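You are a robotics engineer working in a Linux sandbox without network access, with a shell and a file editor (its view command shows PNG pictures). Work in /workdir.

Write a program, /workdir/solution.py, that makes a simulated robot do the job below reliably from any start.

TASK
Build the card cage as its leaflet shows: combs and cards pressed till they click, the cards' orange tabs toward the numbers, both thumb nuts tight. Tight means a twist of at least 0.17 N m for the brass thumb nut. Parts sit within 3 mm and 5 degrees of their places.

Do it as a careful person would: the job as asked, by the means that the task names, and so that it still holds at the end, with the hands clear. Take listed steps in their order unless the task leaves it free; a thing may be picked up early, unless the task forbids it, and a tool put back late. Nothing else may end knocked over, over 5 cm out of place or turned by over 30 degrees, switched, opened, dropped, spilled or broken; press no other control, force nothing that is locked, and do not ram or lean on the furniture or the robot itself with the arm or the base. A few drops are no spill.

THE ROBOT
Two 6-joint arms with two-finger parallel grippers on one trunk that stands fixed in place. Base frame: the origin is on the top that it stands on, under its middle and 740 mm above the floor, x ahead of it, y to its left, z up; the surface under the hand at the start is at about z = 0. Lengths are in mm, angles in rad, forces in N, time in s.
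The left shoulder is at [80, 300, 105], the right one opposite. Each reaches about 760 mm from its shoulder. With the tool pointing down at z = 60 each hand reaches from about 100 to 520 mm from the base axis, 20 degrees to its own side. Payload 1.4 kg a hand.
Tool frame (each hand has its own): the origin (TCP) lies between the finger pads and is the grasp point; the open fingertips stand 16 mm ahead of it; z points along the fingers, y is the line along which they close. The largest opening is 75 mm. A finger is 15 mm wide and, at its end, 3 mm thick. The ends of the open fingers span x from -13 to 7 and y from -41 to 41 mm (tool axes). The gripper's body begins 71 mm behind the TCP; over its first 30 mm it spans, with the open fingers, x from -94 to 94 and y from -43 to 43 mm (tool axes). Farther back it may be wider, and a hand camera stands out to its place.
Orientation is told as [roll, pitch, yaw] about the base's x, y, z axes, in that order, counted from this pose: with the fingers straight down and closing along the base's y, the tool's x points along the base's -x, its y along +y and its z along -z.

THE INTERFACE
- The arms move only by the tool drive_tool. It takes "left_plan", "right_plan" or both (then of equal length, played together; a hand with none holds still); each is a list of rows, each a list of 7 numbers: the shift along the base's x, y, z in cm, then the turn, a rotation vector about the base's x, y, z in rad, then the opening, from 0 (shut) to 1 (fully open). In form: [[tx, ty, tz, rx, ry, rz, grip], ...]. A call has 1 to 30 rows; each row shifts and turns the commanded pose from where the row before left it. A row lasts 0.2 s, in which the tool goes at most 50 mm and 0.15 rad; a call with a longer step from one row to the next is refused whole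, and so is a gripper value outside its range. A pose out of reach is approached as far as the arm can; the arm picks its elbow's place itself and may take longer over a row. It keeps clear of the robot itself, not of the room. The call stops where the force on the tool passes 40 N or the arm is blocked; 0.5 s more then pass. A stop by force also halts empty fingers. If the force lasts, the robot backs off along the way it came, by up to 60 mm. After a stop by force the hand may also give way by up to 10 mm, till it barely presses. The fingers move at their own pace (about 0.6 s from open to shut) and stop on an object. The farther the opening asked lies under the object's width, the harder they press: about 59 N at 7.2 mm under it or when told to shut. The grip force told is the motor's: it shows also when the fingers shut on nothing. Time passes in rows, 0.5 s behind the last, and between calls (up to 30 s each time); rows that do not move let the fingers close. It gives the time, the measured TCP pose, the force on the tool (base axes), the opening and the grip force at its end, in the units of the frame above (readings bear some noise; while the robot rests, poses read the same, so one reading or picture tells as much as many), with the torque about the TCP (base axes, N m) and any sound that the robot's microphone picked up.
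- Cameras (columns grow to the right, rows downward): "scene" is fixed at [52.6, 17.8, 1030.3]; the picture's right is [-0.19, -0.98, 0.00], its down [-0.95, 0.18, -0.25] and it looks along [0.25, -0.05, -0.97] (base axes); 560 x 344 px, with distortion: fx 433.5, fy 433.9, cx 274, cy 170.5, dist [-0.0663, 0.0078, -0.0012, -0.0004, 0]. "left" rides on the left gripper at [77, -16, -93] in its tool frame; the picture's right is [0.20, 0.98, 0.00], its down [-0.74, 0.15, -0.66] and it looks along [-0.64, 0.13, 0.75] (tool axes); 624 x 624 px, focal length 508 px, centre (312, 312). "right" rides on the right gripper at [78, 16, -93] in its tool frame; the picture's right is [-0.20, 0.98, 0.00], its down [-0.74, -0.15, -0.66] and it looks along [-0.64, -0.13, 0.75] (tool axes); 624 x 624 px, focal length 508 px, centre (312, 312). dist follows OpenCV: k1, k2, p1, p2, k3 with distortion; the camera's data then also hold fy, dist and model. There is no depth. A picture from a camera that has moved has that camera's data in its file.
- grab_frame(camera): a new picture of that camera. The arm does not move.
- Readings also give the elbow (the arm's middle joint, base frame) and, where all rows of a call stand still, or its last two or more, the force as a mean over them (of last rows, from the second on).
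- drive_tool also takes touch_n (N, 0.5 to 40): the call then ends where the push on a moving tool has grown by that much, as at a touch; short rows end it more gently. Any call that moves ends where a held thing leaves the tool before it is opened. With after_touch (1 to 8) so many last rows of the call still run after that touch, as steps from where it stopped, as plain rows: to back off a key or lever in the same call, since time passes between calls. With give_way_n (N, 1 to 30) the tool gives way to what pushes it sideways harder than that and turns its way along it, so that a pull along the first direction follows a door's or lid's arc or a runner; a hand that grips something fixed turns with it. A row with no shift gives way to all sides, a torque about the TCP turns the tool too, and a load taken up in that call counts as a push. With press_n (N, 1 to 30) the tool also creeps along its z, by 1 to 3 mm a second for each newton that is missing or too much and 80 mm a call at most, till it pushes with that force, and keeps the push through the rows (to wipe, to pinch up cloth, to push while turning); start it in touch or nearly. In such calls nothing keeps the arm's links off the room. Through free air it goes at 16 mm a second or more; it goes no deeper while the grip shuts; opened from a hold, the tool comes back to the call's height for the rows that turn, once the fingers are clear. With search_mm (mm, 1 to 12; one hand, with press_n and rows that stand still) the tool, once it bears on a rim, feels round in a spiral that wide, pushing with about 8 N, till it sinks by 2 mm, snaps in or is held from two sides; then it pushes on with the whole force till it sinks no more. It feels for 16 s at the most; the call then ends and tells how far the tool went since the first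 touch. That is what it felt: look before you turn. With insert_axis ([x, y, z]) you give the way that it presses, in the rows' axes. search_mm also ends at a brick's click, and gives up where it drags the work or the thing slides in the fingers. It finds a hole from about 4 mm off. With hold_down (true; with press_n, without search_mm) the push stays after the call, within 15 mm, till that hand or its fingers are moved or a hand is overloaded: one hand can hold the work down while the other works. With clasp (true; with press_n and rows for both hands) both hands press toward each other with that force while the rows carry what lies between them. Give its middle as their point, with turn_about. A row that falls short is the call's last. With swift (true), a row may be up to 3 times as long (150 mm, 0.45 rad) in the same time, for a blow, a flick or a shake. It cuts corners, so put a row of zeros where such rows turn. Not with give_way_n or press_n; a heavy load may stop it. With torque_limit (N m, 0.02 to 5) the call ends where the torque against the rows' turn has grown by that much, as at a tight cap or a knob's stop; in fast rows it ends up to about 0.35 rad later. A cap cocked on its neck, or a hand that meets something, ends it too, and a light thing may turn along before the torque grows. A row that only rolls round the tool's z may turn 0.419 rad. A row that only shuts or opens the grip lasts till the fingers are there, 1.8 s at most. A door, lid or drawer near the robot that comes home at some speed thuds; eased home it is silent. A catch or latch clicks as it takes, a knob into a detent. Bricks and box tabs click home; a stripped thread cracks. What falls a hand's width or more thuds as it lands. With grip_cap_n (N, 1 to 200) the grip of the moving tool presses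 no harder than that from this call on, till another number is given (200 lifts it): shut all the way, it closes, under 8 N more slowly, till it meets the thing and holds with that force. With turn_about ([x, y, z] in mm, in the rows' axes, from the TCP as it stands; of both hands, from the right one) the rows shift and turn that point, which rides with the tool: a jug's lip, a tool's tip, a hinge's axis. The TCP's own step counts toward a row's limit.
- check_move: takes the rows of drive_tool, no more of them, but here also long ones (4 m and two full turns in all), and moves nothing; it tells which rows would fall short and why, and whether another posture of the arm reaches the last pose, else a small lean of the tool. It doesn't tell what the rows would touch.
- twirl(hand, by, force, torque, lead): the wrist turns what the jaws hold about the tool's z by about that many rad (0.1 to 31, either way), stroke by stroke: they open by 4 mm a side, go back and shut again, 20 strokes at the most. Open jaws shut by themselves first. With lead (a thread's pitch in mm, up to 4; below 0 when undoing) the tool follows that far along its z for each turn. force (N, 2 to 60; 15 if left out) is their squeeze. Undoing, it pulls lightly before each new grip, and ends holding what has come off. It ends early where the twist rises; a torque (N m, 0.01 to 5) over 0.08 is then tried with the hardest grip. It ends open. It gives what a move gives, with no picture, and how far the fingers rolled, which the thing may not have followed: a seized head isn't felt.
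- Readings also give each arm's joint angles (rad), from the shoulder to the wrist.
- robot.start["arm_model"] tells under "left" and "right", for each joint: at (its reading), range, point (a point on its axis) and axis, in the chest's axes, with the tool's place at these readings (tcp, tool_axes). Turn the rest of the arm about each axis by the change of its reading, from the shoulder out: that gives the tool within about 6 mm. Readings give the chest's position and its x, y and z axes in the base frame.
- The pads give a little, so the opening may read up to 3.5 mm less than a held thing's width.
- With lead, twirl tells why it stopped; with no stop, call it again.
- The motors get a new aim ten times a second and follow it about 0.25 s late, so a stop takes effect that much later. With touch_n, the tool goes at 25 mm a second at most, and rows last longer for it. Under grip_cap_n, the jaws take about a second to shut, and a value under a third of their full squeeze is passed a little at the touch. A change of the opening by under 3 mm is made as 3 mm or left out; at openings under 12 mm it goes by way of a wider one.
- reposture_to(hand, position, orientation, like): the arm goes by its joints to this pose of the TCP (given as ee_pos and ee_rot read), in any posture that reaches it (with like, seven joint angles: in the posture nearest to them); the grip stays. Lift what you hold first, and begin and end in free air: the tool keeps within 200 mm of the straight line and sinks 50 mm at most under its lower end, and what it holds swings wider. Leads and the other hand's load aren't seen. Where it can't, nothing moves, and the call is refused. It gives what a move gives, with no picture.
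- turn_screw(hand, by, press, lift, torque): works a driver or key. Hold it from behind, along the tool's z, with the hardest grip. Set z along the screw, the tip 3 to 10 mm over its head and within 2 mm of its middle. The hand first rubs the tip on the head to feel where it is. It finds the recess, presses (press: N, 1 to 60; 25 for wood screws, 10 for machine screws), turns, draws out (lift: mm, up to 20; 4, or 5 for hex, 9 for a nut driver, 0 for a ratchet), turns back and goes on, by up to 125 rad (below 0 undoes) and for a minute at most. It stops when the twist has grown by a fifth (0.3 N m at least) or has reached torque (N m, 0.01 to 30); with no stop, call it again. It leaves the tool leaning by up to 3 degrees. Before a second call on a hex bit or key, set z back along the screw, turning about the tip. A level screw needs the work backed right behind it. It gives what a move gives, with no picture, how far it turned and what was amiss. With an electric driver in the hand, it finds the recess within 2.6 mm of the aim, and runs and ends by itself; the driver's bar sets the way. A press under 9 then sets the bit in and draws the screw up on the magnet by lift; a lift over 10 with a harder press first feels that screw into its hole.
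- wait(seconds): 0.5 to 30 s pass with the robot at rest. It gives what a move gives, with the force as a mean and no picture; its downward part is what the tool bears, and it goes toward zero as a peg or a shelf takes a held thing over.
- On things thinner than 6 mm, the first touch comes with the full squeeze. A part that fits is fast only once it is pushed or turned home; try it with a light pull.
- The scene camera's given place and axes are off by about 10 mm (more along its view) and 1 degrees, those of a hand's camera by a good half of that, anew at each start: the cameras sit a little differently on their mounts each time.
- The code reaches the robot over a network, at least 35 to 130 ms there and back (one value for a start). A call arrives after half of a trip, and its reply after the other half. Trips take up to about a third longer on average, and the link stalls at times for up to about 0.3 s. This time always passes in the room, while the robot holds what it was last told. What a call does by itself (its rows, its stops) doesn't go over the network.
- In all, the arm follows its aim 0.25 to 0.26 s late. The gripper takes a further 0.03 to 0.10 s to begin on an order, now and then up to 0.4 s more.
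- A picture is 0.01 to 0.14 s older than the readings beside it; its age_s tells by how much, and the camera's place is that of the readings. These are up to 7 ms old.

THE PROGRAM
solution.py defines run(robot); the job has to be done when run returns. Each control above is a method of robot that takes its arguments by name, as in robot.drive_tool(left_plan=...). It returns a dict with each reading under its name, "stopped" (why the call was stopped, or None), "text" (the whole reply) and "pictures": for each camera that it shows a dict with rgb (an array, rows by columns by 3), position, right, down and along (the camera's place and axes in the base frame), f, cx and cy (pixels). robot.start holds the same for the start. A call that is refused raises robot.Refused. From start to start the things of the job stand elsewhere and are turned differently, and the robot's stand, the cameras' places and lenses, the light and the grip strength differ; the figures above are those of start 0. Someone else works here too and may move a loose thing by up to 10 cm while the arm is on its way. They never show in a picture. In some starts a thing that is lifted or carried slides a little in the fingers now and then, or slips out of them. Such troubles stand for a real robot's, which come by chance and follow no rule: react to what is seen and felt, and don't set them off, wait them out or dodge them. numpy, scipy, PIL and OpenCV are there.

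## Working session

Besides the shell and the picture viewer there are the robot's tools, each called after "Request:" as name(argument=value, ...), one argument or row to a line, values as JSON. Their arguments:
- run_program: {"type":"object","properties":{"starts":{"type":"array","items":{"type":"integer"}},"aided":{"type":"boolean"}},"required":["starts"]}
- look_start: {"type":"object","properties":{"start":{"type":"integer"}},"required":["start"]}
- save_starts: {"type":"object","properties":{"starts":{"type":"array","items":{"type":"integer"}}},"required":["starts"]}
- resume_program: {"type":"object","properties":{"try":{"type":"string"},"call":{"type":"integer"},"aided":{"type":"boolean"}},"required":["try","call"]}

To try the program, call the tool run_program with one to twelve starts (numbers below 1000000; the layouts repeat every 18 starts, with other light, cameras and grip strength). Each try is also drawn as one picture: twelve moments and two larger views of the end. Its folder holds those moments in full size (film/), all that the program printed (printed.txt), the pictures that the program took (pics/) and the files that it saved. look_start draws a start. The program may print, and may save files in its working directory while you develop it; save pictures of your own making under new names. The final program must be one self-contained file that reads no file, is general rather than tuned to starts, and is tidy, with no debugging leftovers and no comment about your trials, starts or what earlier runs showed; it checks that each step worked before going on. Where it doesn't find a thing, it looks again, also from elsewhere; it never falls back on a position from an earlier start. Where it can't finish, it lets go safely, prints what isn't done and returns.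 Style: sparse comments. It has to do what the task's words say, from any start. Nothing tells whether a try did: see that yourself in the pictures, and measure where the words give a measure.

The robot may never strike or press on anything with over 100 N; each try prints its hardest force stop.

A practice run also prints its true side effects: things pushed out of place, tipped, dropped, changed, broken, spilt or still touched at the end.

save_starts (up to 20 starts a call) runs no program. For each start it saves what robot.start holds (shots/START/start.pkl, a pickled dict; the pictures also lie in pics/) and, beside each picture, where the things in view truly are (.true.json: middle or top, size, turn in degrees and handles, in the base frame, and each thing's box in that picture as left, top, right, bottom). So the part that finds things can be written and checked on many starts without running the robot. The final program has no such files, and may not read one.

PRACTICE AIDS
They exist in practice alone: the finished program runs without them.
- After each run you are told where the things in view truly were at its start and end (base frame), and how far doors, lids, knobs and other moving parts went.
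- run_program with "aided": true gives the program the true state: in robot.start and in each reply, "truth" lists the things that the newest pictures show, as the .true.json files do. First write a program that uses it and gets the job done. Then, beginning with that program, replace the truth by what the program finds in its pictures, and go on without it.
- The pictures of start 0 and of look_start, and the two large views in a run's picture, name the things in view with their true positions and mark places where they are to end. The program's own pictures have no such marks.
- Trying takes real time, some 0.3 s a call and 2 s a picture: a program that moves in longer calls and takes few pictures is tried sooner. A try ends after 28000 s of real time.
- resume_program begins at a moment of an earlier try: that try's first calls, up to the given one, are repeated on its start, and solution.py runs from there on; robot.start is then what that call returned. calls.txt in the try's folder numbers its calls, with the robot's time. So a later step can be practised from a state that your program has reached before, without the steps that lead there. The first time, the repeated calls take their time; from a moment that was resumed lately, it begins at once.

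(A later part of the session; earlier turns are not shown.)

Request:
run_program(
  starts=[155,160,161,173,165,170,176,172],
  aided=true,
)

```text
start 155: the program ran to its end; ended at 1832 s after 1026 calls; force stops 0; side effects: none; picture: runs/057_start155/film.png
truly, at the start (base frame, mm): spacer pillar middle [303.0, -420.0, 38.0], turned -90.0 degrees; spacer pillar middle [303.0, -475.0, 38.0], turned -90.0 degrees; locking bar middle [235.0, -244.0, 10.0], turned -63.0 degrees; guide comb middle [501.0, -186.0, 6.0], turned 91.0 degrees; guide comb middle [162.0, -511.0, 6.0], turned 36.0 degrees; power card middle [418.0, -541.0, 37.0], turned -90.0 degrees; processor card middle [418.0, -71.0, 37.0], turned -90.0 degrees; memory card middle [418.0, 19.0, 37.0], turned -90.0 degrees; memory card middle [418.0, -451.0, 37.0], turned -90.0 degrees; video card middle [288.0, -61.0, 37.0], turned -90.0 degrees; sound card middle [418.0, -26.0, 37.0], turned -90.0 degrees; port card middle [418.0, -496.0, 37.0], turned -90.0 degrees; brass thumb nut middle [302.0, -540.0, 7.0], turned -19.0 degrees; brass thumb nut middle [347.0, -322.0, 7.0], turned -134.0 degrees; steel thumb nut middle [374.0, 324.0, 76.0], turned -90.0 degrees; cooling fan middle [374.0, 380.0, 62.0], turned -90.0 degrees
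truly, at the end (base frame, mm): spacer pillar middle [418.0, -136.0, 46.0], turned -46.0 degrees; spacer pillar middle [418.0, -384.0, 46.0], turned -70.0 degrees; locking bar middle [418.0, -260.0, 84.0], turned 90.0 degrees; guide comb middle [377.0, -260.0, 30.0], turned -90.0 degrees; guide comb middle [459.0, -260.0, 30.0], turned -90.0 degrees; power card middle [418.0, -177.0, 49.0], turned -90.0 degrees; processor card middle [418.0, -205.0, 49.0], turned -90.0 degrees; memory card middle [418.0, -233.0, 49.0], turned -90.0 degrees; memory card middle [418.0, -261.0, 49.0], turned -90.0 degrees; video card middle [418.0, -289.0, 49.0], turned -90.0 degrees; sound card middle [418.0, -317.0, 49.0], turned -90.0 degrees; port card middle [418.0, -345.0, 49.0], turned -90.0 degrees; brass thumb nut middle [418.0, -384.0, 95.0], turned 76.0 degrees; brass thumb nut middle [418.0, -136.0, 95.0], turned -104.0 degrees; steel thumb nut middle [374.0, 324.0, 76.0], turned -90.0 degrees; cooling fan middle [374.0, 380.0, 62.0], turned -90.0 degrees

start 160: the program ran to its end; ended at 1860 s after 1068 calls; force stops 0; side effects: none; picture: runs/057_start160/film.png
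truly, at the start (base frame, mm): spacer pillar middle [303.0, -220.0, 38.0], turned -90.0 degrees; spacer pillar middle [303.0, -275.0, 38.0], turned -90.0 degrees; locking bar middle [221.0, -66.0, 13.0], turned -88.0 degrees; guide comb middle [319.0, -49.0, 18.0], turned -89.0 degrees; guide comb middle [265.0, 2.0, 18.0], turned -94.0 degrees; power card middle [418.0, -341.0, 37.0], turned -90.0 degrees; processor card middle [418.0, 129.0, 37.0], turned -90.0 degrees; memory card middle [418.0, 219.0, 37.0], turned -90.0 degrees; memory card middle [418.0, -251.0, 37.0], turned -90.0 degrees; video card middle [288.0, 139.0, 37.0], turned -90.0 degrees; sound card middle [418.0, 174.0, 37.0], turned -90.0 degrees; port card middle [418.0, -296.0, 37.0], turned -90.0 degrees; brass thumb nut middle [172.0, -111.0, 7.0], turned -124.0 degrees; brass thumb nut middle [555.0, -268.0, 7.0], turned -12.0 degrees; scrap tray middle [398.0, 365.0, 11.0], turned -90.0 degrees; steel thumb nut middle [374.0, 524.0, 76.0], turned -90.0 degrees
truly, at the end (base frame, mm): spacer pillar middle [418.0, 64.0, 46.0], turned -13.0 degrees; spacer pillar middle [417.0, -184.0, 46.0], turned -49.0 degrees; locking bar middle [418.0, -60.0, 84.0], turned -90.0 degrees; guide comb middle [377.0, -60.0, 30.0], turned -90.0 degrees; guide comb middle [459.0, -60.0, 30.0], turned -90.0 degrees; power card middle [418.0, 23.0, 49.0], turned -90.0 degrees; processor card middle [418.0, -4.0, 49.0], turned -90.0 degrees; memory card middle [418.0, -32.0, 49.0], turned -90.0 degrees; memory card middle [418.0, -61.0, 49.0], turned -90.0 degrees; video card middle [418.0, -88.0, 49.0], turned -90.0 degrees; sound card middle [418.0, -117.0, 49.0], turned -90.0 degrees; port card middle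 [418.0, -145.0, 49.0], turned -90.0 degrees; brass thumb nut middle [418.0, 64.0, 95.0], turned 34.0 degrees; brass thumb nut middle [418.0, -184.0, 95.0], turned -3.0 degrees; scrap tray middle [398.0, 365.0, 11.0], turned -90.0 degrees; steel thumb nut middle [374.0, 524.0, 76.0], turned -90.0 degrees
trying again: the yellow card is not home yet
trying again: the nut is not where it was
trying again: stopped on the way: stopped in row 9 (left hand): the held thing left the tool; the commanded pose is now the measured one

start 161: the program ran to its end; ended at 1756 s after 1035 calls; force stops 0; side effects: none; picture: runs/057_start161/film.png
truly, at the start (base frame, mm): spacer pillar middle [303.0, -220.0, 38.0], turned -90.0 degrees; spacer pillar middle [303.0, -275.0, 38.0], turned -90.0 degrees; locking bar middle [178.0, -10.0, 4.0], turned -89.0 degrees; guide comb middle [287.0, -63.0, 6.0], turned -92.0 degrees; guide comb middle [258.0, -50.0, 18.0], turned -90.0 degrees; power card middle [418.0, -341.0, 37.0], turned -90.0 degrees; processor card middle [418.0, 129.0, 37.0], turned -90.0 degrees; memory card middle [418.0, 219.0, 37.0], turned -90.0 degrees; memory card middle [418.0, -251.0, 37.0], turned -90.0 degrees; video card middle [288.0, 139.0, 37.0], turned -90.0 degrees; sound card middle [418.0, 174.0, 37.0], turned -90.0 degrees; port card middle [418.0, -296.0, 37.0], turned -90.0 degrees; brass thumb nut middle [365.0, -209.0, 7.0], turned 113.0 degrees; brass thumb nut middle [331.0, -320.0, 7.0], turned 175.0 degrees; scrap tray middle [398.0, 365.0, 11.0], turned -90.0 degrees; steel thumb nut middle [374.0, 524.0, 76.0], turned -90.0 degrees
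truly, at the end (base frame, mm): spacer pillar middle [418.0, 64.0, 46.0], turned -45.0 degrees; spacer pillar middle [418.0, -184.0, 46.0], turned -117.0 degrees; locking bar middle [418.0, -60.0, 84.0], turned -90.0 degrees; guide comb middle [377.0, -60.0, 30.0], turned 90.0 degrees; guide comb middle [459.0, -60.0, 30.0], turned -90.0 degrees; power card middle [418.0, 23.0, 49.0], turned -90.0 degrees; processor card middle [418.0, -5.0, 49.0], turned -90.0 degrees; memory card middle [418.0, -33.0, 49.0], turned -90.0 degrees; memory card middle [418.0, -61.0, 49.0], turned -90.0 degrees; video card middle [418.0, -89.0, 49.0], turned -90.0 degrees; sound card middle [418.0, -117.0, 49.0], turned -90.0 degrees; port card middle [418.0, -145.0, 49.0], turned -90.0 degrees; brass thumb nut middle [418.0, 64.0, 95.0], turned 118.0 degrees; brass thumb nut middle [418.0, -184.0, 95.0], turned -115.0 degrees; scrap tray middle [398.0, 365.0, 11.0], turned -90.0 degrees; steel thumb nut middle [374.0, 524.0, 76.0], turned -90.0 degrees
trying again: the yellow card is not home yet

start 173: the program ran to its end; ended at 1905 s after 1090 calls; force stops 0; side effects: none; picture: runs/057_start173/film.png
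truly, at the start (base frame, mm): spacer pillar middle [303.0, -420.0, 38.0], turned -90.0 degrees; spacer pillar middle [303.0, -475.0, 38.0], turned -90.0 degrees; locking bar middle [235.0, -244.0, 10.0], turned -63.0 degrees; guide comb middle [501.0, -186.0, 6.0], turned 91.0 degrees; guide comb middle [162.0, -511.0, 6.0], turned 36.0 degrees; power card middle [418.0, -541.0, 37.0], turned -90.0 degrees; processor card middle [418.0, -71.0, 37.0], turned -90.0 degrees; memory card middle [418.0, 19.0, 37.0], turned -90.0 degrees; memory card middle [418.0, -451.0, 37.0], turned -90.0 degrees; video card middle [288.0, -61.0, 37.0], turned -90.0 degrees; sound card middle [418.0, -26.0, 37.0], turned -90.0 degrees; port card middle [418.0, -496.0, 37.0], turned -90.0 degrees; brass thumb nut middle [302.0, -540.0, 7.0], turned -19.0 degrees; brass thumb nut middle [347.0, -322.0, 7.0], turned -134.0 degrees; steel thumb nut middle [374.0, 324.0, 76.0], turned -90.0 degrees; cooling fan middle [374.0, 380.0, 62.0], turned -90.0 degrees
truly, at the end (base frame, mm): spacer pillar middle [418.0, -136.0, 46.0], turned -60.0 degrees; spacer pillar middle [418.0, -384.0, 46.0], turned -64.0 degrees; locking bar middle [418.0, -260.0, 84.0], turned 90.0 degrees; guide comb middle [459.0, -260.0, 30.0], turned -90.0 degrees; guide comb middle [377.0, -260.0, 30.0], turned -90.0 degrees; power card middle [418.0, -177.0, 49.0], turned -90.0 degrees; processor card middle [418.0, -205.0, 49.0], turned -90.0 degrees; memory card middle [418.0, -233.0, 49.0], turned -90.0 degrees; memory card middle [418.0, -261.0, 49.0], turned -90.0 degrees; video card middle [418.0, -289.0, 49.0], turned -90.0 degrees; sound card middle [418.0, -317.0, 49.0], turned -90.0 degrees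; port card middle [418.0, -345.0, 49.0], turned -90.0 degrees; brass thumb nut middle [418.0, -384.0, 95.0], turned 78.0 degrees; brass thumb nut middle [418.0, -136.0, 95.0], turned 161.0 degrees; steel thumb nut middle [374.0, 324.0, 76.0], turned -90.0 degrees; cooling fan middle [374.0, 380.0, 62.0], turned -90.0 degrees
trying again: the nut is not where it was

start 165: the program ran to its end; ended at 1714 s after 943 calls; force stops 0; side effects: none; picture: runs/057_start165/film.png
truly, at the start (base frame, mm): spacer pillar middle [203.0, -220.0, 38.0], turned -90.0 degrees; spacer pillar middle [203.0, -275.0, 38.0], turned -90.0 degrees; locking bar middle [96.0, -16.0, 12.0], turned -79.0 degrees; guide comb middle [395.0, 163.0, 6.0], turned 93.0 degrees; guide comb middle [155.0, -57.0, 18.0], turned -90.0 degrees; power card middle [318.0, -341.0, 37.0], turned -90.0 degrees; processor card middle [318.0, 129.0, 37.0], turned -90.0 degrees; memory card middle [318.0, 219.0, 37.0], turned -90.0 degrees; memory card middle [318.0, -251.0, 37.0], turned -90.0 degrees; video card middle [188.0, 139.0, 37.0], turned -90.0 degrees; sound card middle [318.0, 174.0, 37.0], turned -90.0 degrees; port card middle [318.0, -296.0, 37.0], turned -90.0 degrees; brass thumb nut middle [411.0, -350.0, 7.0], turned -140.0 degrees; scrap tray middle [298.0, 365.0, 11.0], turned -90.0 degrees; steel thumb nut middle [274.0, 524.0, 76.0], turned -90.0 degrees; leaflet middle [527.0, -60.0, 133.0], turned -90.0 degrees
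truly, at the end (base frame, mm): spacer pillar middle [318.0, -184.0, 46.0], turned -64.0 degrees; spacer pillar middle [318.0, 64.0, 46.0], turned -59.0 degrees; locking bar middle [318.0, -60.0, 84.0], turned -90.0 degrees; guide comb middle [277.0, -60.0, 30.0], turned 90.0 degrees; guide comb middle [359.0, -60.0, 30.0], turned -90.0 degrees; power card middle [318.0, 23.0, 49.0], turned -90.0 degrees; processor card middle [318.0, -5.0, 49.0], turned -90.0 degrees; memory card middle [318.0, -33.0, 49.0], turned -90.0 degrees; memory card middle [318.0, -61.0, 49.0], turned -90.0 degrees; video card middle [318.0, -89.0, 49.0], turned -90.0 degrees; sound card middle [318.0, -117.0, 49.0], turned -90.0 degrees; port card middle [318.0, -144.0, 49.0], turned -90.0 degrees; brass thumb nut middle [318.0, 64.0, 95.0], turned -37.0 degrees; brass thumb nut middle [318.0, -184.0, 95.0], turned -105.0 degrees; scrap tray middle [298.0, 365.0, 11.0], turned -90.0 degrees; steel thumb nut middle [274.0, 524.0, 76.0], turned -90.0 degrees
trying again: the yellow card is not home yet
trying again: the hand met something
trying again: the hand met something

start 170: the program ran to its end; ended at 299 s after 120 calls; force stops 0; side effects: none; picture: runs/057_start170/film.png
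truly, at the start (base frame, mm): spacer pillar middle [303.0, -420.0, 38.0], turned -90.0 degrees; spacer pillar middle [303.0, -475.0, 38.0], turned -90.0 degrees; locking bar middle [214.0, -250.0, 13.0], turned -90.0 degrees; guide comb middle [121.0, -495.0, 6.0], turned -27.0 degrees; guide comb middle [295.0, -221.0, 18.0], turned -80.0 degrees; power card middle [418.0, -541.0, 37.0], turned -90.0 degrees; processor card middle [418.0, -71.0, 37.0], turned -90.0 degrees; memory card middle [418.0, 19.0, 37.0], turned -90.0 degrees; memory card middle [418.0, -451.0, 37.0], turned -90.0 degrees; video card middle [288.0, -61.0, 37.0], turned -90.0 degrees; sound card middle [418.0, -26.0, 37.0], turned -90.0 degrees; port card middle [418.0, -496.0, 37.0], turned -90.0 degrees; brass thumb nut middle [139.0, -194.0, 7.0], turned -84.0 degrees; brass thumb nut middle [268.0, -375.0, 7.0], turned -102.0 degrees; steel thumb nut middle [374.0, 324.0, 76.0], turned -90.0 degrees; cooling fan middle [374.0, 380.0, 62.0], turned -90.0 degrees
truly, at the end (base frame, mm): spacer pillar middle [303.0, -420.0, 38.0], turned -90.0 degrees; spacer pillar middle [303.0, -475.0, 38.0], turned -90.0 degrees; locking bar middle [214.0, -250.0, 13.0], turned -90.0 degrees; guide comb middle [121.0, -495.0, 6.0], turned -27.0 degrees; guide comb middle [295.0, -221.0, 18.0], turned -80.0 degrees; power card middle [418.0, -541.0, 37.0], turned -90.0 degrees; processor card middle [418.0, -71.0, 37.0], turned -90.0 degrees; memory card middle [418.0, 19.0, 37.0], turned -90.0 degrees; memory card middle [418.0, -451.0, 37.0], turned -90.0 degrees; video card middle [288.0, -61.0, 37.0], turned -90.0 degrees; sound card middle [418.0, -26.0, 37.0], turned -90.0 degrees; port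 card middle [418.0, -496.0, 37.0], turned -90.0 degrees; brass thumb nut middle [139.0, -194.0, 7.0], turned -84.0 degrees; brass thumb nut middle [268.0, -375.0, 7.0], turned -102.0 degrees; steel thumb nut middle [374.0, 324.0, 76.0], turned -90.0 degrees; cooling fan middle [374.0, 380.0, 62.0], turned -90.0 degrees
Stopped: the arm comes too close to the robot. Not done: comb, comb, red card, black card, green card, green card, blue card, yellow card, white card, pillar, pillar, bar, nut, nut.

start 176: the program ran to its end; ended at 1849 s after 1015 calls; force stops 0; side effects: none; picture: runs/057_start176/film.png
truly, at the start (base frame, mm): spacer pillar middle [303.0, -420.0, 38.0], turned -90.0 degrees; spacer pillar middle [303.0, -475.0, 38.0], turned -90.0 degrees; locking bar middle [176.0, -267.0, 9.0], turned -109.0 degrees; guide comb middle [311.0, -238.0, 18.0], turned -82.0 degrees; guide comb middle [138.0, -497.0, 6.0], turned 145.0 degrees; power card middle [418.0, -541.0, 37.0], turned -90.0 degrees; processor card middle [418.0, -71.0, 37.0], turned -90.0 degrees; memory card middle [418.0, 19.0, 37.0], turned -90.0 degrees; memory card middle [418.0, -451.0, 37.0], turned -90.0 degrees; video card middle [288.0, -61.0, 37.0], turned -90.0 degrees; sound card middle [418.0, -26.0, 37.0], turned -90.0 degrees; port card middle [418.0, -496.0, 37.0], turned -90.0 degrees; brass thumb nut middle [503.0, -273.0, 7.0], turned -92.0 degrees; brass thumb nut middle [493.0, -330.0, 7.0], turned -81.0 degrees; steel thumb nut middle [374.0, 324.0, 76.0], turned -90.0 degrees; cooling fan middle [374.0, 380.0, 62.0], turned -90.0 degrees
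truly, at the end (base frame, mm): spacer pillar middle [418.0, -136.0, 46.0], turned -46.0 degrees; spacer pillar middle [418.0, -384.0, 46.0], turned -64.0 degrees; locking bar middle [418.0, -260.0, 84.0], turned 90.0 degrees; guide comb middle [377.0, -260.0, 30.0], turned -90.0 degrees; guide comb middle [459.0, -260.0, 30.0], turned -90.0 degrees; power card middle [418.0, -177.0, 49.0], turned -90.0 degrees; processor card middle [418.0, -205.0, 49.0], turned -90.0 degrees; memory card middle [418.0, -233.0, 49.0], turned -90.0 degrees; memory card middle [418.0, -261.0, 49.0], turned -90.0 degrees; video card middle [418.0, -289.0, 49.0], turned -90.0 degrees; sound card middle [418.0, -317.0, 49.0], turned -90.0 degrees; port card middle [418.0, -345.0, 49.0], turned -90.0 degrees; brass thumb nut middle [418.0, -136.0, 95.0], turned -33.0 degrees; brass thumb nut middle [418.0, -384.0, 95.0], turned -129.0 degrees; steel thumb nut middle [374.0, 324.0, 76.0], turned -90.0 degrees; cooling fan middle [374.0, 380.0, 62.0], turned -90.0 degrees

start 172: the program did not end by itself; ended at 2760 s after 1285 calls; force stops 0; side effects: none; picture: runs/057_start172/film.png
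truly, at the start (base frame, mm): spacer pillar middle [303.0, -320.0, 38.0], turned -90.0 degrees; spacer pillar middle [303.0, -375.0, 38.0], turned -90.0 degrees; locking bar middle [218.0, -152.0, 13.0], turned -90.0 degrees; guide comb middle [339.0, -167.0, 18.0], turned -94.0 degrees; guide comb middle [278.0, -155.0, 18.0], turned -101.0 degrees; power card middle [418.0, -441.0, 37.0], turned -90.0 degrees; processor card middle [418.0, 29.0, 37.0], turned -90.0 degrees; memory card middle [418.0, 119.0, 37.0], turned -90.0 degrees; memory card middle [418.0, -351.0, 37.0], turned -90.0 degrees; video card middle [288.0, 39.0, 37.0], turned -90.0 degrees; sound card middle [418.0, 74.0, 37.0], turned -90.0 degrees; port card middle [418.0, -396.0, 37.0], turned -90.0 degrees; brass thumb nut middle [234.0, -360.0, 7.0], turned 48.0 degrees; brass thumb nut middle [121.0, -239.0, 7.0], turned -49.0 degrees; scrap tray middle [398.0, 265.0, 11.0], turned -90.0 degrees; steel thumb nut middle [374.0, 424.0, 76.0], turned -90.0 degrees
truly, at the end (base frame, mm): spacer pillar middle [417.0, -36.0, 46.0], turned -52.0 degrees; locking bar middle [418.0, -160.0, 85.0], turned -90.0 degrees; guide comb middle [377.0, -160.0, 30.0], turned -90.0 degrees; guide comb middle [459.0, -160.0, 30.0], turned 90.0 degrees; power card middle [418.0, -77.0, 49.0], turned -90.0 degrees; processor card middle [418.0, -105.0, 49.0], turned -90.0 degrees; memory card middle [418.0, -161.0, 49.0], turned -90.0 degrees; memory card middle [418.0, -133.0, 49.0], turned -90.0 degrees; video card middle [418.0, -189.0, 50.0], turned -90.0 degrees; sound card middle [418.0, -217.0, 49.0], turned -90.0 degrees; port card middle [418.0, -245.0, 50.0], turned -90.0 degrees; brass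 thumb nut middle [234.0, -360.0, 7.0], turned 48.0 degrees; brass thumb nut middle [418.0, -36.0, 99.0], turned 148.0 degrees; steel thumb nut middle [374.0, 424.0, 76.0], turned -90.0 degrees; cooling fan middle [374.0, 480.0, 62.0], turned -90.0 degrees; scrap tray middle [398.0, 265.0, 11.0], turned -90.0 degrees
trying again: stopped on the way: stopped in row 6 (right hand): the held thing left the tool; the commanded pose is now the measured one
solution.py:2452: RuntimeWarning: invalid value encountered in arccos
  share, N = _refine(shape, M, *a, **k); say('    refine', name_of(shape), at(N, shape.middle).round(), 'tilt %.0f share %.2f' % (np.degrees(np.arccos(N[2, 2])), share)); return share, N
trying again: the green card is not home yet
trying again: the nut is not where it was
solution.py:2457: RuntimeWarning: invalid value encountered in arccos
  say('  HUNT', part.name, 'views', views[0].index, views[-1].index, 'patch', *low.round(), *high.round(), '-> %.2f' % q, at(M, part.shape.middle).round(), 'tilt %.0f' % np.degrees(np.arccos(M[2, 2])), 'truth', tr, 'cpu %.0f' % (time.process_time() - t))
trying again: the arm comes too close to the robot
trying again: the arm comes too close to the robot
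trying again: the arm comes too close to the robot
trying again: the arm comes too close to the robot
```

```bash
cd /workdir; sed -n 138,275p lib/g_arm.py; F='^    refine\|drive_tool \[.head pan, tilt: \[[-0-9., ]*\].\]'; tail -30 runs/057_start170/dev.txt | grep -v "$F" | sed "s/'head pan, tilt: \[[-0-9., ]*\]', //" | cut -c1-260
```

```text
        return self.held and (self.held.shape, self.G)

    # ---- moving

    def call(self, control, **arguments):
        reply = getattr(self.cell.robot, control)(**arguments)
        for arm in self.cell.arms:
            arm.read(reply)
        self.cell.listen(reply)
        return reply

    def play(self, qs, rest=0, free=False, **options):
        """Goes through postures, one a row, as steps from where the arm is read; `free` if nothing is to stop it."""
        poses = [self.reading] + [fk(self.side, q) for q in qs]
        rows = [[*(d[:3] / 10), *d[3:], self.grip] for d in map(gap, poses[1:], poses)] + [[0] * 6 + [self.grip]] * rest
        for k in range(0, len(rows), 30):
            options[self.side + '_plan'] = np.array(rows[k:k + 30], float).tolist()
            reply = self.call('drive_tool', **options)
            if 'would meet' in reply['text']:
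                raise Trouble('the arm comes too close to the robot')
            if reply['stopped'] and free:
                raise Trouble('stopped on the way: %s' % reply['stopped'])
            if reply['stopped']:
                break
        return reply

    def glide(self, M, step=8., **options):
        """Goes along a straight line."""
        d = gap(M, self.tool)
        qs = [self.solve(N) for N in between(self.tool, M, int(max(norm(d[:3]) / step, norm(d[3:]) / .08)) + 1)]
        if min(map(leeway, qs)) < -.03:
            raise Trouble('out of reach')
        return self.play([np.clip(q, LOW + .005, HIGH - .005) for q in qs], **options)

    def push(self, force, point):
        """A step toward pressing straight down on a point with a force, free of side loads."""
        J = np.array([gap(fk(self.side, self.q + 1e-5 * e), self.reading) for e in np.eye(6)])
        missing = np.r_[force * UP - self.force, np.cross(point - self.tool[:3, 3], UP) * force / 1000 - self.torque]
        step = -.5 * (J * [100, 100, 100, 1e5, 1e5, 1e5]) @ missing / STIFFNESS
        return self.play([self.q + step * k / 3 for k in (1, 2, 3)], rest=3)

    def settle(self, M, within=.7, points=((0, 0, 0),), tries=4):
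        """Corrects the pose till some points that ride with the tool are close enough to their places."""
        for _ in range(tries):
            if norm((at(M, points) - at(self.tool, points)) * [1, 1, .5]).max() < within:
                break
            self.glide(M)

    def open(self, width):
        grip = float(np.clip(width / 75, 0, 1))
        if grip != self.grip:
            self.grip = grip
            self.play([], rest=1)

    def shut(self, force=200):
        self.grip = 0.
        self.play([], rest=1, grip_cap_n=force)

    def sweep(self, a, b, step):
        """Postures from a to b, about `step` mm apart."""
        n = int(np.abs(b - a) @ [480, 450, 350, 260, 200, 170] * .7 / step) + 1
        return list(np.linspace(a, b, n + 1)[1:])

    def route(self, goal):
        """Corner postures of a short, low way to a goal that keeps well off everything between its ends."""
        ends = np.array([self.q, goal])
        margins = self.clearance(ends, load=self.load, floor=55) - 1.5
        tips = np.array([self.pose(q)[:3, 3] for q in ends])

        def free(a, b):
            qs = self.sweep(a, b, 12)
            if min(map(leeway, qs)) < min(0, leeway(ends[0])):
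                return False
            for some in (qs[2::5], qs):
                away = norm(np.array([self.pose(q)[:3, 3] for q in some]).reshape(-1, 1, 3) - tips)
                need = np.minimum(want, (margins + want * away[..., None] / (120, 70)).min(1))
                if (self.clearance(some, load=self.load, floor=55) < need).any():
                    return False
            return True

        arcs = sorted(itertools.product((10, 35, 60, 90), (0, 50, 110)), key=sum) if self.held else []
        detours = [[self.solve(moved(self.pose(q), [-retreat, 0, tips[:, 2].max() + higher - tip[2]]))
                    for q, tip in zip(ends, tips)] for higher, retreat in arcs]
        detours += [ends + by * np.array([0, -1, .3, .5, 0, 0]) for by in (.15, .3, .55)]
        ways = [ends] + [[ends[0], *np.clip(corners, LOW + .05, HIGH - .05), goal] for corners in detours]
        for want, tries in ((30, 0), (23, 500), (14, 500)):
            way = next((way for way in ways if all(map(free, way, way[1:]))), None)
            if way is not None or (way := wander(ends, free, tries)):
                return way
        raise NoWay('no free way')

    def move(self, goal):
        """Goes to a posture through free air."""
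        for _ in range(3):
            way = self.route(goal)
            fine = np.array([way[0]] + [q for a, b in zip(way, way[1:]) for q in self.sweep(a, b, 4)])
            poses = [fk(self.side, q) for q in fine]
            steps = [max(norm(d[:3]) / 38, norm(d[3:]) / .125) for d in map(gap, poses[1:], poses)]
            length = np.r_[0, np.cumsum(steps)]
            rows = np.arange(int(length[-1] + 2.5), 0, -1)
            pace = np.minimum(1, np.minimum(rows - 1, rows[::-1]) / 2.5 + .3)
            marks = np.cumsum(pace) / pace.sum() * length[-1]
            self.play(np.array([np.interp(marks, length, joint) for joint in fine.T]).T, free=True)
            if norm(self.q - goal) < .15:
                return
        raise Trouble('the arm does not get there')

    def park(self):
        if norm(self.q - PARK[self.side]) > .1:
            self.move(PARK[self.side])

    # ---- looking

    def look(self):
        reply = self.cell.robot.grab_frame(camera=self.side)
        picture = reply['pictures'][self.side]
        self.cell.listen(reply)
        covers = self.covers() + self.other.covers() + [(CAMERA, self.other.tool)]
        view = View(picture, self.camera(self.q), self.white, covers)
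        view.arm, view.q = self, self.q
        return view

    def find_mount(self, pictures):
        """Where the camera sits on the hand, from the outline of the open fingers."""
        shape, views = finger_outline(75), [View(picture, self.told_mount, self.white) for picture in pictures]
        starts = [moved(slid(T(), shape, views[0], s), depth * self.told_mount[:3, 2])
                  for s in shifts(shape, T(), views[0], [], 56, 2) for depth in (0, -8, 8)]
        fits = [Fit(shape, T(), spread(6, .008), views[:1], reach=(20, 14, 9, 5), start=M) for M in starts]
        fit = Fit(shape, T(), spread(6, .008), views, reach=(5, 3), start=max(fits, key=lambda fit: fit.found).M)
        if fit.share > .55:
            self.mount = inv(fit.M) @ self.told_mount
        else:
            self.cell.forget(slice(self.errors.start + 9, self.slack.start), spread(5, .008))


  pic 23 [55] right cage 108/117 [-2.9 -1.  -3.7 -0.2  0.3  0.1]  
  pic 24 [57] right cage 168/168 [-1.3  1.8 -1.9  0.1  0.2  0.1]  
  pic 25 [60] left cage None  
  pic 26 [63] right cage None  
  pic 27 [65] right cage None  
  pic 28 [67] right cage None  
  pic 29 [70] left cage 116/123 [-3.  -2.7 -1.6 -0.2  0.1 -0.2]  
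  pic 30 [73] right cage None  
  pic 31 [75] right cage None  
  pic 32 [77] right cage None  
  pic 33 [79] right cage None  
  pic 34 [82] left cage None  
  pic 35 [85] left cage 77/80 [-1.1 -2.1  0.9 -0.2  0.  -0.1]  
  pic 36 [88] right cage None  
  pic 37 [91] right cage None  
  pic 38 [93] right cage None  
  pic 39 [95] right cage None  
  pic 40 [97] right cage None  
  pic 41 [100] right cage None  
  pic 42 [102] right cage None  
  pic 43 [104] right cage None  
  pic 44 [107] left cage None  
  pic 45 [109] left cage None  
  pic 46 [111] left cage None  
  pic 47 [114] right cage None  
  pic 48 [117] right cage None  
   [119] left drive_tool ["left hand out of reach, approached as far as the arm can: row 9 (row 9: the arm would meet the robot's body; short by 3.0 mm and 0.017 rad)"] [ 0.5 -0.1  0.6]
PRINT Stopped: the arm comes too close to the robot. Not done: comb, comb, red card, black card, green card, green card, blue card, yellow card, white card, pillar, pillar, bar, nut, nut.
   [120] left drive_tool ["left hand out of reach, approached as far as the arm can: row 1 (row 1: the arm would meet the robot's body; short by 25.0 mm and 0.035 rad)"] [-0.6 -0.1  1. ]
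real time 235 cpu 32
```

```bash
cd /workdir && F='^    refine\|drive_tool \[.head pan, tilt: \[[-0-9., ]*\].\]\|cage None\|  pic .* cage [0-9]*/'; grep -n "PRINT\|CHECKPOINT" runs/057_start172/dev.txt | cut -c1-120; awk '/CHECKPOINT 11/,0' runs/057_start172/dev.txt | grep -v "$F" | sed "s/'head pan, tilt: \[[-0-9., ]*\]', //" | cut -c1-230 | head -120
```

```text
118:CHECKPOINT -1 call 132 time 344.1
140:PRINT trying again: stopped on the way: stopped in row 6 (right hand): the held thing left the tool; the commanded p
280:CHECKPOINT 0 call 259 time 640.6
317:CHECKPOINT 1 call 301 time 692.3
359:CHECKPOINT 2 call 345 time 753.6
425:CHECKPOINT 3 call 387 time 818.9
481:CHECKPOINT 4 call 423 time 879.2
556:PRINT trying again: the green card is not home yet
624:CHECKPOINT 5 call 509 time 1017.2
665:CHECKPOINT 6 call 546 time 1072.8
707:CHECKPOINT 7 call 592 time 1138.0
742:CHECKPOINT 8 call 637 time 1197.0
777:CHECKPOINT 9 call 676 time 1257.7
818:CHECKPOINT 10 call 715 time 1314.8
849:CHECKPOINT 11 call 754 time 1367.3
861:PRINT trying again: the nut is not where it was
1179:PRINT trying again: the arm comes too close to the robot
1195:PRINT trying again: the arm comes too close to the robot
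1211:PRINT trying again: the arm comes too close to the robot
1227:PRINT trying again: the arm comes too close to the robot
CHECKPOINT 11 call 754 time 1367.3
real time 1826 cpu 347
> fit [754] t=1367 real=1837 nut [ 130. -246.    5.] 
> take [754] t=1367 real=1841 nut [ 130. -246.    5.] l 3.7 G[ 9  5 21] z[-0.6 -0.3 -0.8] sp24
> reach_for [755] t=1386 real=1852 nut [ 130. -246.    5.] l 3.7 G[ 9  5 21] z[-0.6 -0.3 -0.8] sp24
  pic 253 [758] left nut None  
> lose [758] t=1391 real=1856 nut [ 130. -246.    5.]
< lose TROUBLE the nut is not where it was
< reach_for TROUBLE the nut is not where it was
< take TROUBLE the nut is not where it was
< fit TROUBLE the nut is not where it was
> recover [758] t=1391 real=1856
PRINT trying again: the nut is not where it was
> fit [758] t=1391 real=1856 nut [ 130. -246.    5.] 
> seek [758] t=1391 real=1856 nut [ 130. -246.    5.]
  HUNT nut views 254 255 patch 41.0 -335.0 219.0 -157.0 -> 0.94 [ 136. -309.    8.] tilt 1 truth {(130.0, -298.0, 7.0): 0} cpu 2
  HUNT nut views 254 258 patch 77.0 -368.0 195.0 -251.0 -> 0.95 [ 136. -308.    8.] tilt 1 truth {(130.0, -298.0, 7.0): 0} cpu 3
> drag [776] t=1444 real=1961 nut [ 136. -308.    8.]
  DRAG nut [ 136. -308.    8.] ('right', array([ 136., -308.,   18.]), array([-0.4,  0.3, -0.8]), [[0, 0], [32, 8], [64, 32], [96, 48], [128, 48], [160, 56]]) cpu 2
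  pic 259 [780] right nut 51/54 [-1.2  7.  -3.2 -0.2  0.1 -0. ]  
   [786] right drive_tool ["stopped in row 8 (right hand): the force on the tool changed by as much as was asked; the commanded pose now lies on the row's line, as far along as t"] [-0.8 -1.4 -0.3]
    push 8 F [-0.7 -0.2  4.2] T [ 0.01  0.07 -0.03] None
    push 8 F [ 1.  -1.6  5.5] T [0.02 0.08 0.01] None
    push 0 F [0.2 1.4 0.1] T [-0.01  0.01  0.  ] None
    push 0 F [-0.4  0.3 -1.7] T [-0.01  0.    0.01] None
    push 0 F [-0.5  0.2  0.3] T [0.01 0.04 0.  ] None
> seek [800] t=1516 real=2012 nut [ 256. -254.    6.]
  HUNT nut views 260 261 patch 167.0 -343.0 345.0 -165.0 -> 0.25 [ 154. -237.   98.] tilt 103 truth {(129.0, -297.0, 7.0): 0} cpu 2
  HUNT nut views 260 275 patch 87.0 -423.0 425.0 -85.0 -> 0.93 [ 135. -303.    5.] tilt 1 truth {(129.0, -297.0, 7.0): 0} cpu 7
  HUNT nut views 260 278 patch 76.0 -362.0 194.0 -245.0 -> 0.84 [ 134. -306.    6.] tilt 0 truth {(129.0, -297.0, 7.0): 0} cpu 8
> drag [850] t=1652 real=2186 nut [ 134. -306.    7.]
  DRAG nut [ 134. -306.    7.] ('right', array([ 134., -306.,   16.]), array([-0.3,  0.3, -0.9]), [[8, -8], [40, -8], [72, 0], [104, 8], [136, 24], [168, 40]]) cpu 3
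  pic 279 [854] right nut 51/54 [-1.5  6.  -1.8 -0.   0.1 -0.1]  
    push 0 F [0.  0.5 0. ] T [-0.05  0.01  0.03] None
    push 0 F [ 0.4  0.1 -0.5] T [-0.01 -0.01  0.02] None
    push 0 F [1.2 0.2 0.1] T [-0.01  0.01  0.  ] None
> seek [870] t=1720 real=2225 nut [ 253. -284.    5.]
  HUNT nut views 280 282 patch 164.0 -373.0 342.0 -195.0 -> 0.33 [ 150. -276.   59.] tilt nan truth {(129.0, -297.0, 7.0): 0} cpu 4
  HUNT nut views 280 285 patch 92.0 -334.0 209.0 -217.0 -> 0.93 [ 135. -302.    7.] tilt 1 truth {(129.0, -297.0, 7.0): 0} cpu 4
> drag [885] t=1764 real=2311 nut [ 135. -302.    7.]
  DRAG nut [ 135. -302.    7.] ('right', array([ 135., -302.,   17.]), array([-0.4,  0.1, -0.9]), [[8, 24], [40, 48], [72, 80], [104, 104], [136, 112]]) cpu 3
  pic 286 [890] right nut 38/42 [-1.3  2.5 -2.3 -0.2  0.1  0.2]  
   [892] right drive_tool ["stopped in row 7 (right hand): the force on the tool changed by as much as was asked; the commanded pose now lies on the row's line, as far along as t"] [ 1.  -0.2 -0.4]
    push 8 F [ 0.9 -1.5  5.3] T [-0.01  0.03 -0.01] None
    push 8 F [0.3 0.  7.4] T [-0.01  0.01 -0.03] None
    push 0 F [ 0.9 -0.1  0.3] T [0.   0.04 0.  ] None
    push 0 F [-0.1  0.5  0.6] T [-0.03  0.03  0.01] None
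    push 0 F [ 0.6  0.4 -0.1] T [0.01 0.02 0.04] None
> seek [906] t=1835 real=2358 nut [ 236. -196.    6.]
  HUNT nut views 287 288 patch 148.0 -285.0 325.0 -107.0 -> 0.57 [ 144. -291.   28.] tilt 99 truth {(128.0, -300.0, 7.0): 0} cpu 2
  HUNT nut views 287 291 patch 85.0 -350.0 203.0 -233.0 -> 0.83 [ 135. -307.    8.] tilt 0 truth {(128.0, -300.0, 7.0): 0} cpu 4
> drag [919] t=1867 real=2445 nut [ 135. -307.    8.]
  DRAG nut [ 135. -307.    8.] ('right', array([ 135., -307.,   17.]), array([-0.5, -0.3, -0.8]), [[8, -16], [40, -48], [56, -80], [88, -112], [112, -136]]) cpu 3
  pic 292 [923] right nut 33/35 [-0.8  2.1 -1.7  0.1  0.1  0. ]  
   [927] right drive_tool ["stopped in row 8 (right hand): the force on the tool changed by as much as was asked; the commanded pose now lies on the row's line, as far along as t"] [0.7 0.4 0. ]
    push 8 F [-1.   0.9  4.9] T [-0.05 -0.02  0.02] None
    push 8 F [ 0.1 -1.6  6.7] T [-0.06  0.04  0.03] None
    push 0 F [-1.1  0.4 -0.9] T [-0.02 -0.03 -0.03] None
    push 0 F [0.8 0.7 0.2] T [0.   0.02 0.01] None
    push 0 F [1.  0.3 0. ] T [-0.04 -0.02 -0.01] None
> seek [941] t=1937 real=2494 nut [ 231. -418.    6.]
  HUNT nut views 293 294 patch 142.0 -507.0 320.0 -329.0 -> 0.00 [0. 0. 6.] tilt 0 truth {(128.0, -301.0, 7.0): 0} cpu 2
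  HUNT nut views 293 300 patch 62.0 -533.0 400.0 -249.0 -> 0.78 [ 134. -306.    8.] tilt 1 truth {(128.0, -301.0, 7.0): 0} cpu 5
  HUNT nut views 293 303 patch 75.0 -365.0 193.0 -247.0 -> 0.84 [ 133. -308.    8.] tilt 0 truth {(128.0, -301.0, 7.0): 0} cpu 6
> drag [969] t=2018 real=2622 nut [ 133. -308.    8.]
  DRAG nut [ 133. -308.    8.] ('right', array([ 134., -308.,   17.]), array([-0.5, -0.3, -0.8]), [[-8, -24], [24, -48], [56, -80], [80, -112], [104, -144]]) cpu 3
  pic 304 [973] right nut 38/44 [ 0.3  6.  -1.5  0.   0.2 -0. ]  
   [978] right drive_tool ["stopped in row 8 (right hand): the force on the tool changed by as much as was asked; the commanded pose now lies on the row's line, as far along as t"] [-0.8  0.8 -0.4]
    push 8 F [1.1 0.4 2.9] T [-0.01  0.04  0.04] None
    push 8 F [0.6 1.1 6.2] T [0.01 0.06 0.04] None
    push 0 F [ 0.4  0.6 -0.5] T [-0.02  0.02  0.  ] None
    push 0 F [ 0.9 -0.2 -0.9] T [-0.01  0.01  0.  ] None
    push 0 F [-0.9  0.3  0.5] T [-0.03 -0.03 -0.01] None
> seek [992] t=2091 real=2671 nut [ 215. -414.    7.]
  HUNT nut views 305 306 patch 126.0 -503.0 303.0 -326.0 -> 0.88 [ 137. -328.   11.] tilt 91 truth {(131.0, -325.0, 12.0): 90} cpu 2
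  HUNT nut views 305 309 patch 78.0 -387.0 196.0 -269.0 -> 0.85 [ 136. -331.   13.] tilt 90 truth {(131.0, -325.0, 12.0): 90} cpu 4
> drag [1005] t=2130 real=2713 nut [ 136. -331.   13.]
  DRAG nut [ 136. -331.   13.] ('right', array([ 136., -331.,   29.]), array([-0.4, -0.2, -0.9]), [[-8, -8], [8, -40], [40, -64], [72, -96], [104, -120]]) cpu 3
  pic 310 [1009] right nut 32/33 [ 0.2  3.9 -0.5  0.9  1.4  0. ]  
   [1014] right drive_tool ["stopped in row 10 (right hand): the force on the tool changed by as much as was asked; the commanded pose now lies on the row's line, as far along as "] [ 0.7 -0.2 -1.1]
    push 8 F [ 0.3 -0.1  6.4] T [0.01 0.02 0.02] None
    push 8 F [-0.2  0.5  7. ] T [ 0.03 -0.01  0.03] None
    push 0 F [ 0.3 -0.2 -0.5] T [-0.01  0.   -0.02] None
    push 0 F [-0.9  0.   0.9] T [ 0.03 -0.02 -0.01] None
    push 0 F [0.6 0.1 0.1] T [ 0.02 -0.01 -0.02] None
> seek [1027] t=2184 real=2750 nut [ 200. -416.   13.]
  HUNT nut views 311 313 patch 111.0 -505.0 289.0 -327.0 -> 0.90 [ 126. -346.   10.] tilt 91 truth {(121.0, -342.0, 12.0): 90} cpu 3
  HUNT nut views 311 316 patch 67.0 -405.0 185.0 -288.0 -> 0.79 [ 126. -348.   13.] tilt 90 truth {(121.0, -342.0, 12.0): 90} cpu 5
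> drag [1042] t=2222 real=2791 nut [ 126. -348.   13.]
  DRAG nut [ 126. -348.   13.] ('right', array([ 126., -348.,   29.]), array([-0.3, -0. , -0.9]), [[0, -8], [16, -40], [48, -40], [80, -72], [112, -96]]) cpu 3
  pic 317 [1046] right nut 32/35 [ 0.4  3.2  0.2 -0.3 -0.5 -0.2]  
    push 0 F [-1.  0.  0.] T [0.02 0.05 0.  ] None
    push 0 F [ 2.  -0.7  0.2] T [ 0.04 -0.03  0.  ] None
    push 0 F [0.  0.1 0.6] T [-0.01 -0.01  0.  ] None
> seek [1060] t=2271 real=2821 nut [ 198. -408.   13.]
  HUNT nut views 318 320 patch 109.0 -496.0 287.0 -319.0 -> 0.91 [ 126. -346.    9.] tilt 90 truth {(121.0, -342.0, 12.0): 90} cpu 3
  HUNT nut views 318 323 patch 67.0 -405.0 185.0 -288.0 -> 0.78 [ 126. -348.   13.] tilt 90 truth {(121.0, -342.0, 12.0): 90} cpu 5
> drag [1075] t=2305 real=2861 nut [ 126. -348.   13.]
  DRAG nut [ 126. -348.   13.] ('right', array([ 126., -348.,   29.]), array([-0.4, -0. , -0.9]), [[0, 16]]) cpu 3
  pic 324 [1079] right nut 34/37 [ 0.1  3.4  0.5 -0.3 -0.5 -0.2]  
   [1082] right drive_tool ["stopped in row 8 (right hand): the force on the tool changed by as much as was asked; the commanded pose now lies on the row's line, as far along as t"] [-0.2  0.6  0. ]
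    push 8 F [-0.3 -0.3  3.8] T [-0.01 -0.01  0.03] None
    push 8 F [ 1.7 -0.3  7.1] T [-0.01  0.01  0.04] None
    push 0 F [ 0.6  0.2 -0.5] T [0.   0.   0.02] None
    push 0 F [ 0.  -0.6  0.9] T [0.   0.01 0.03] None
    push 0 F [-0.8  0.1 -0.6] T [-0.02 -0.02  0.  ] None
> seek [1090] t=2348 real=2891 nut [ 130. -328.   14.]
  HUNT nut views 325 327 patch 41.0 -417.0 218.0 -239.0 -> 0.72 [ 129. -344.   15.] tilt 89 truth {(124.0, -336.0, 12.0): 90} cpu 3
  HUNT nut views 325 330 patch 71.0 -403.0 188.0 -286.0 -> 0.78 [ 128. -346.   14.] tilt 90 truth {(124.0, -336.0, 12.0): 90} cpu 6
> drag [1107] t=2409 real=2949 nut [ 128. -346.   14.]
  DRAG nut [ 128. -346.   14.] ('right', array([ 128., -346.,   29.]), array([-0.6, -0.2, -0.8]), [[-24, -16], [8, -40], [40, -72], [72, -104], [104, -112]]) cpu 2
  pic 331 [1111] right nut 12/16 [ 0.8  7.6 -0.1  0.2  0.4 -0.1]  
   [1116] right drive_tool ["stopped in row 9 (right hand): the force on the tool changed by as much as was asked; the commanded pose now lies on the row's line, as far along as t"] [ 1.4 -0.3 -1.4]
    push 8 F [-0.5 -0.1  5.3] T [0.04 0.03 0.01] None
    push 8 F [1.1 0.9 6.8] T [ 0.03  0.03 -0.04] None
    push 0 F [-0.1  0.5  0.2] T [0.04 0.04 0.  ] None
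    push 0 F [ 0.6 -0.1 -0.5] T [0.01 0.   0.01] None
    push 0 F [ 1.  -0.4 -0.3] T [-0.01  0.03  0.02] None
> seek [1130] t=2465 real=2984 nut [ 200. -443.   14.]
  HUNT nut views 332 333 patch 111.0 -532.0 288.0 -354.0 -> 0.81 [ 148. -354.    8.] tilt 180 truth {(140.0, -350.0, 7.0): 180} cpu 2
```

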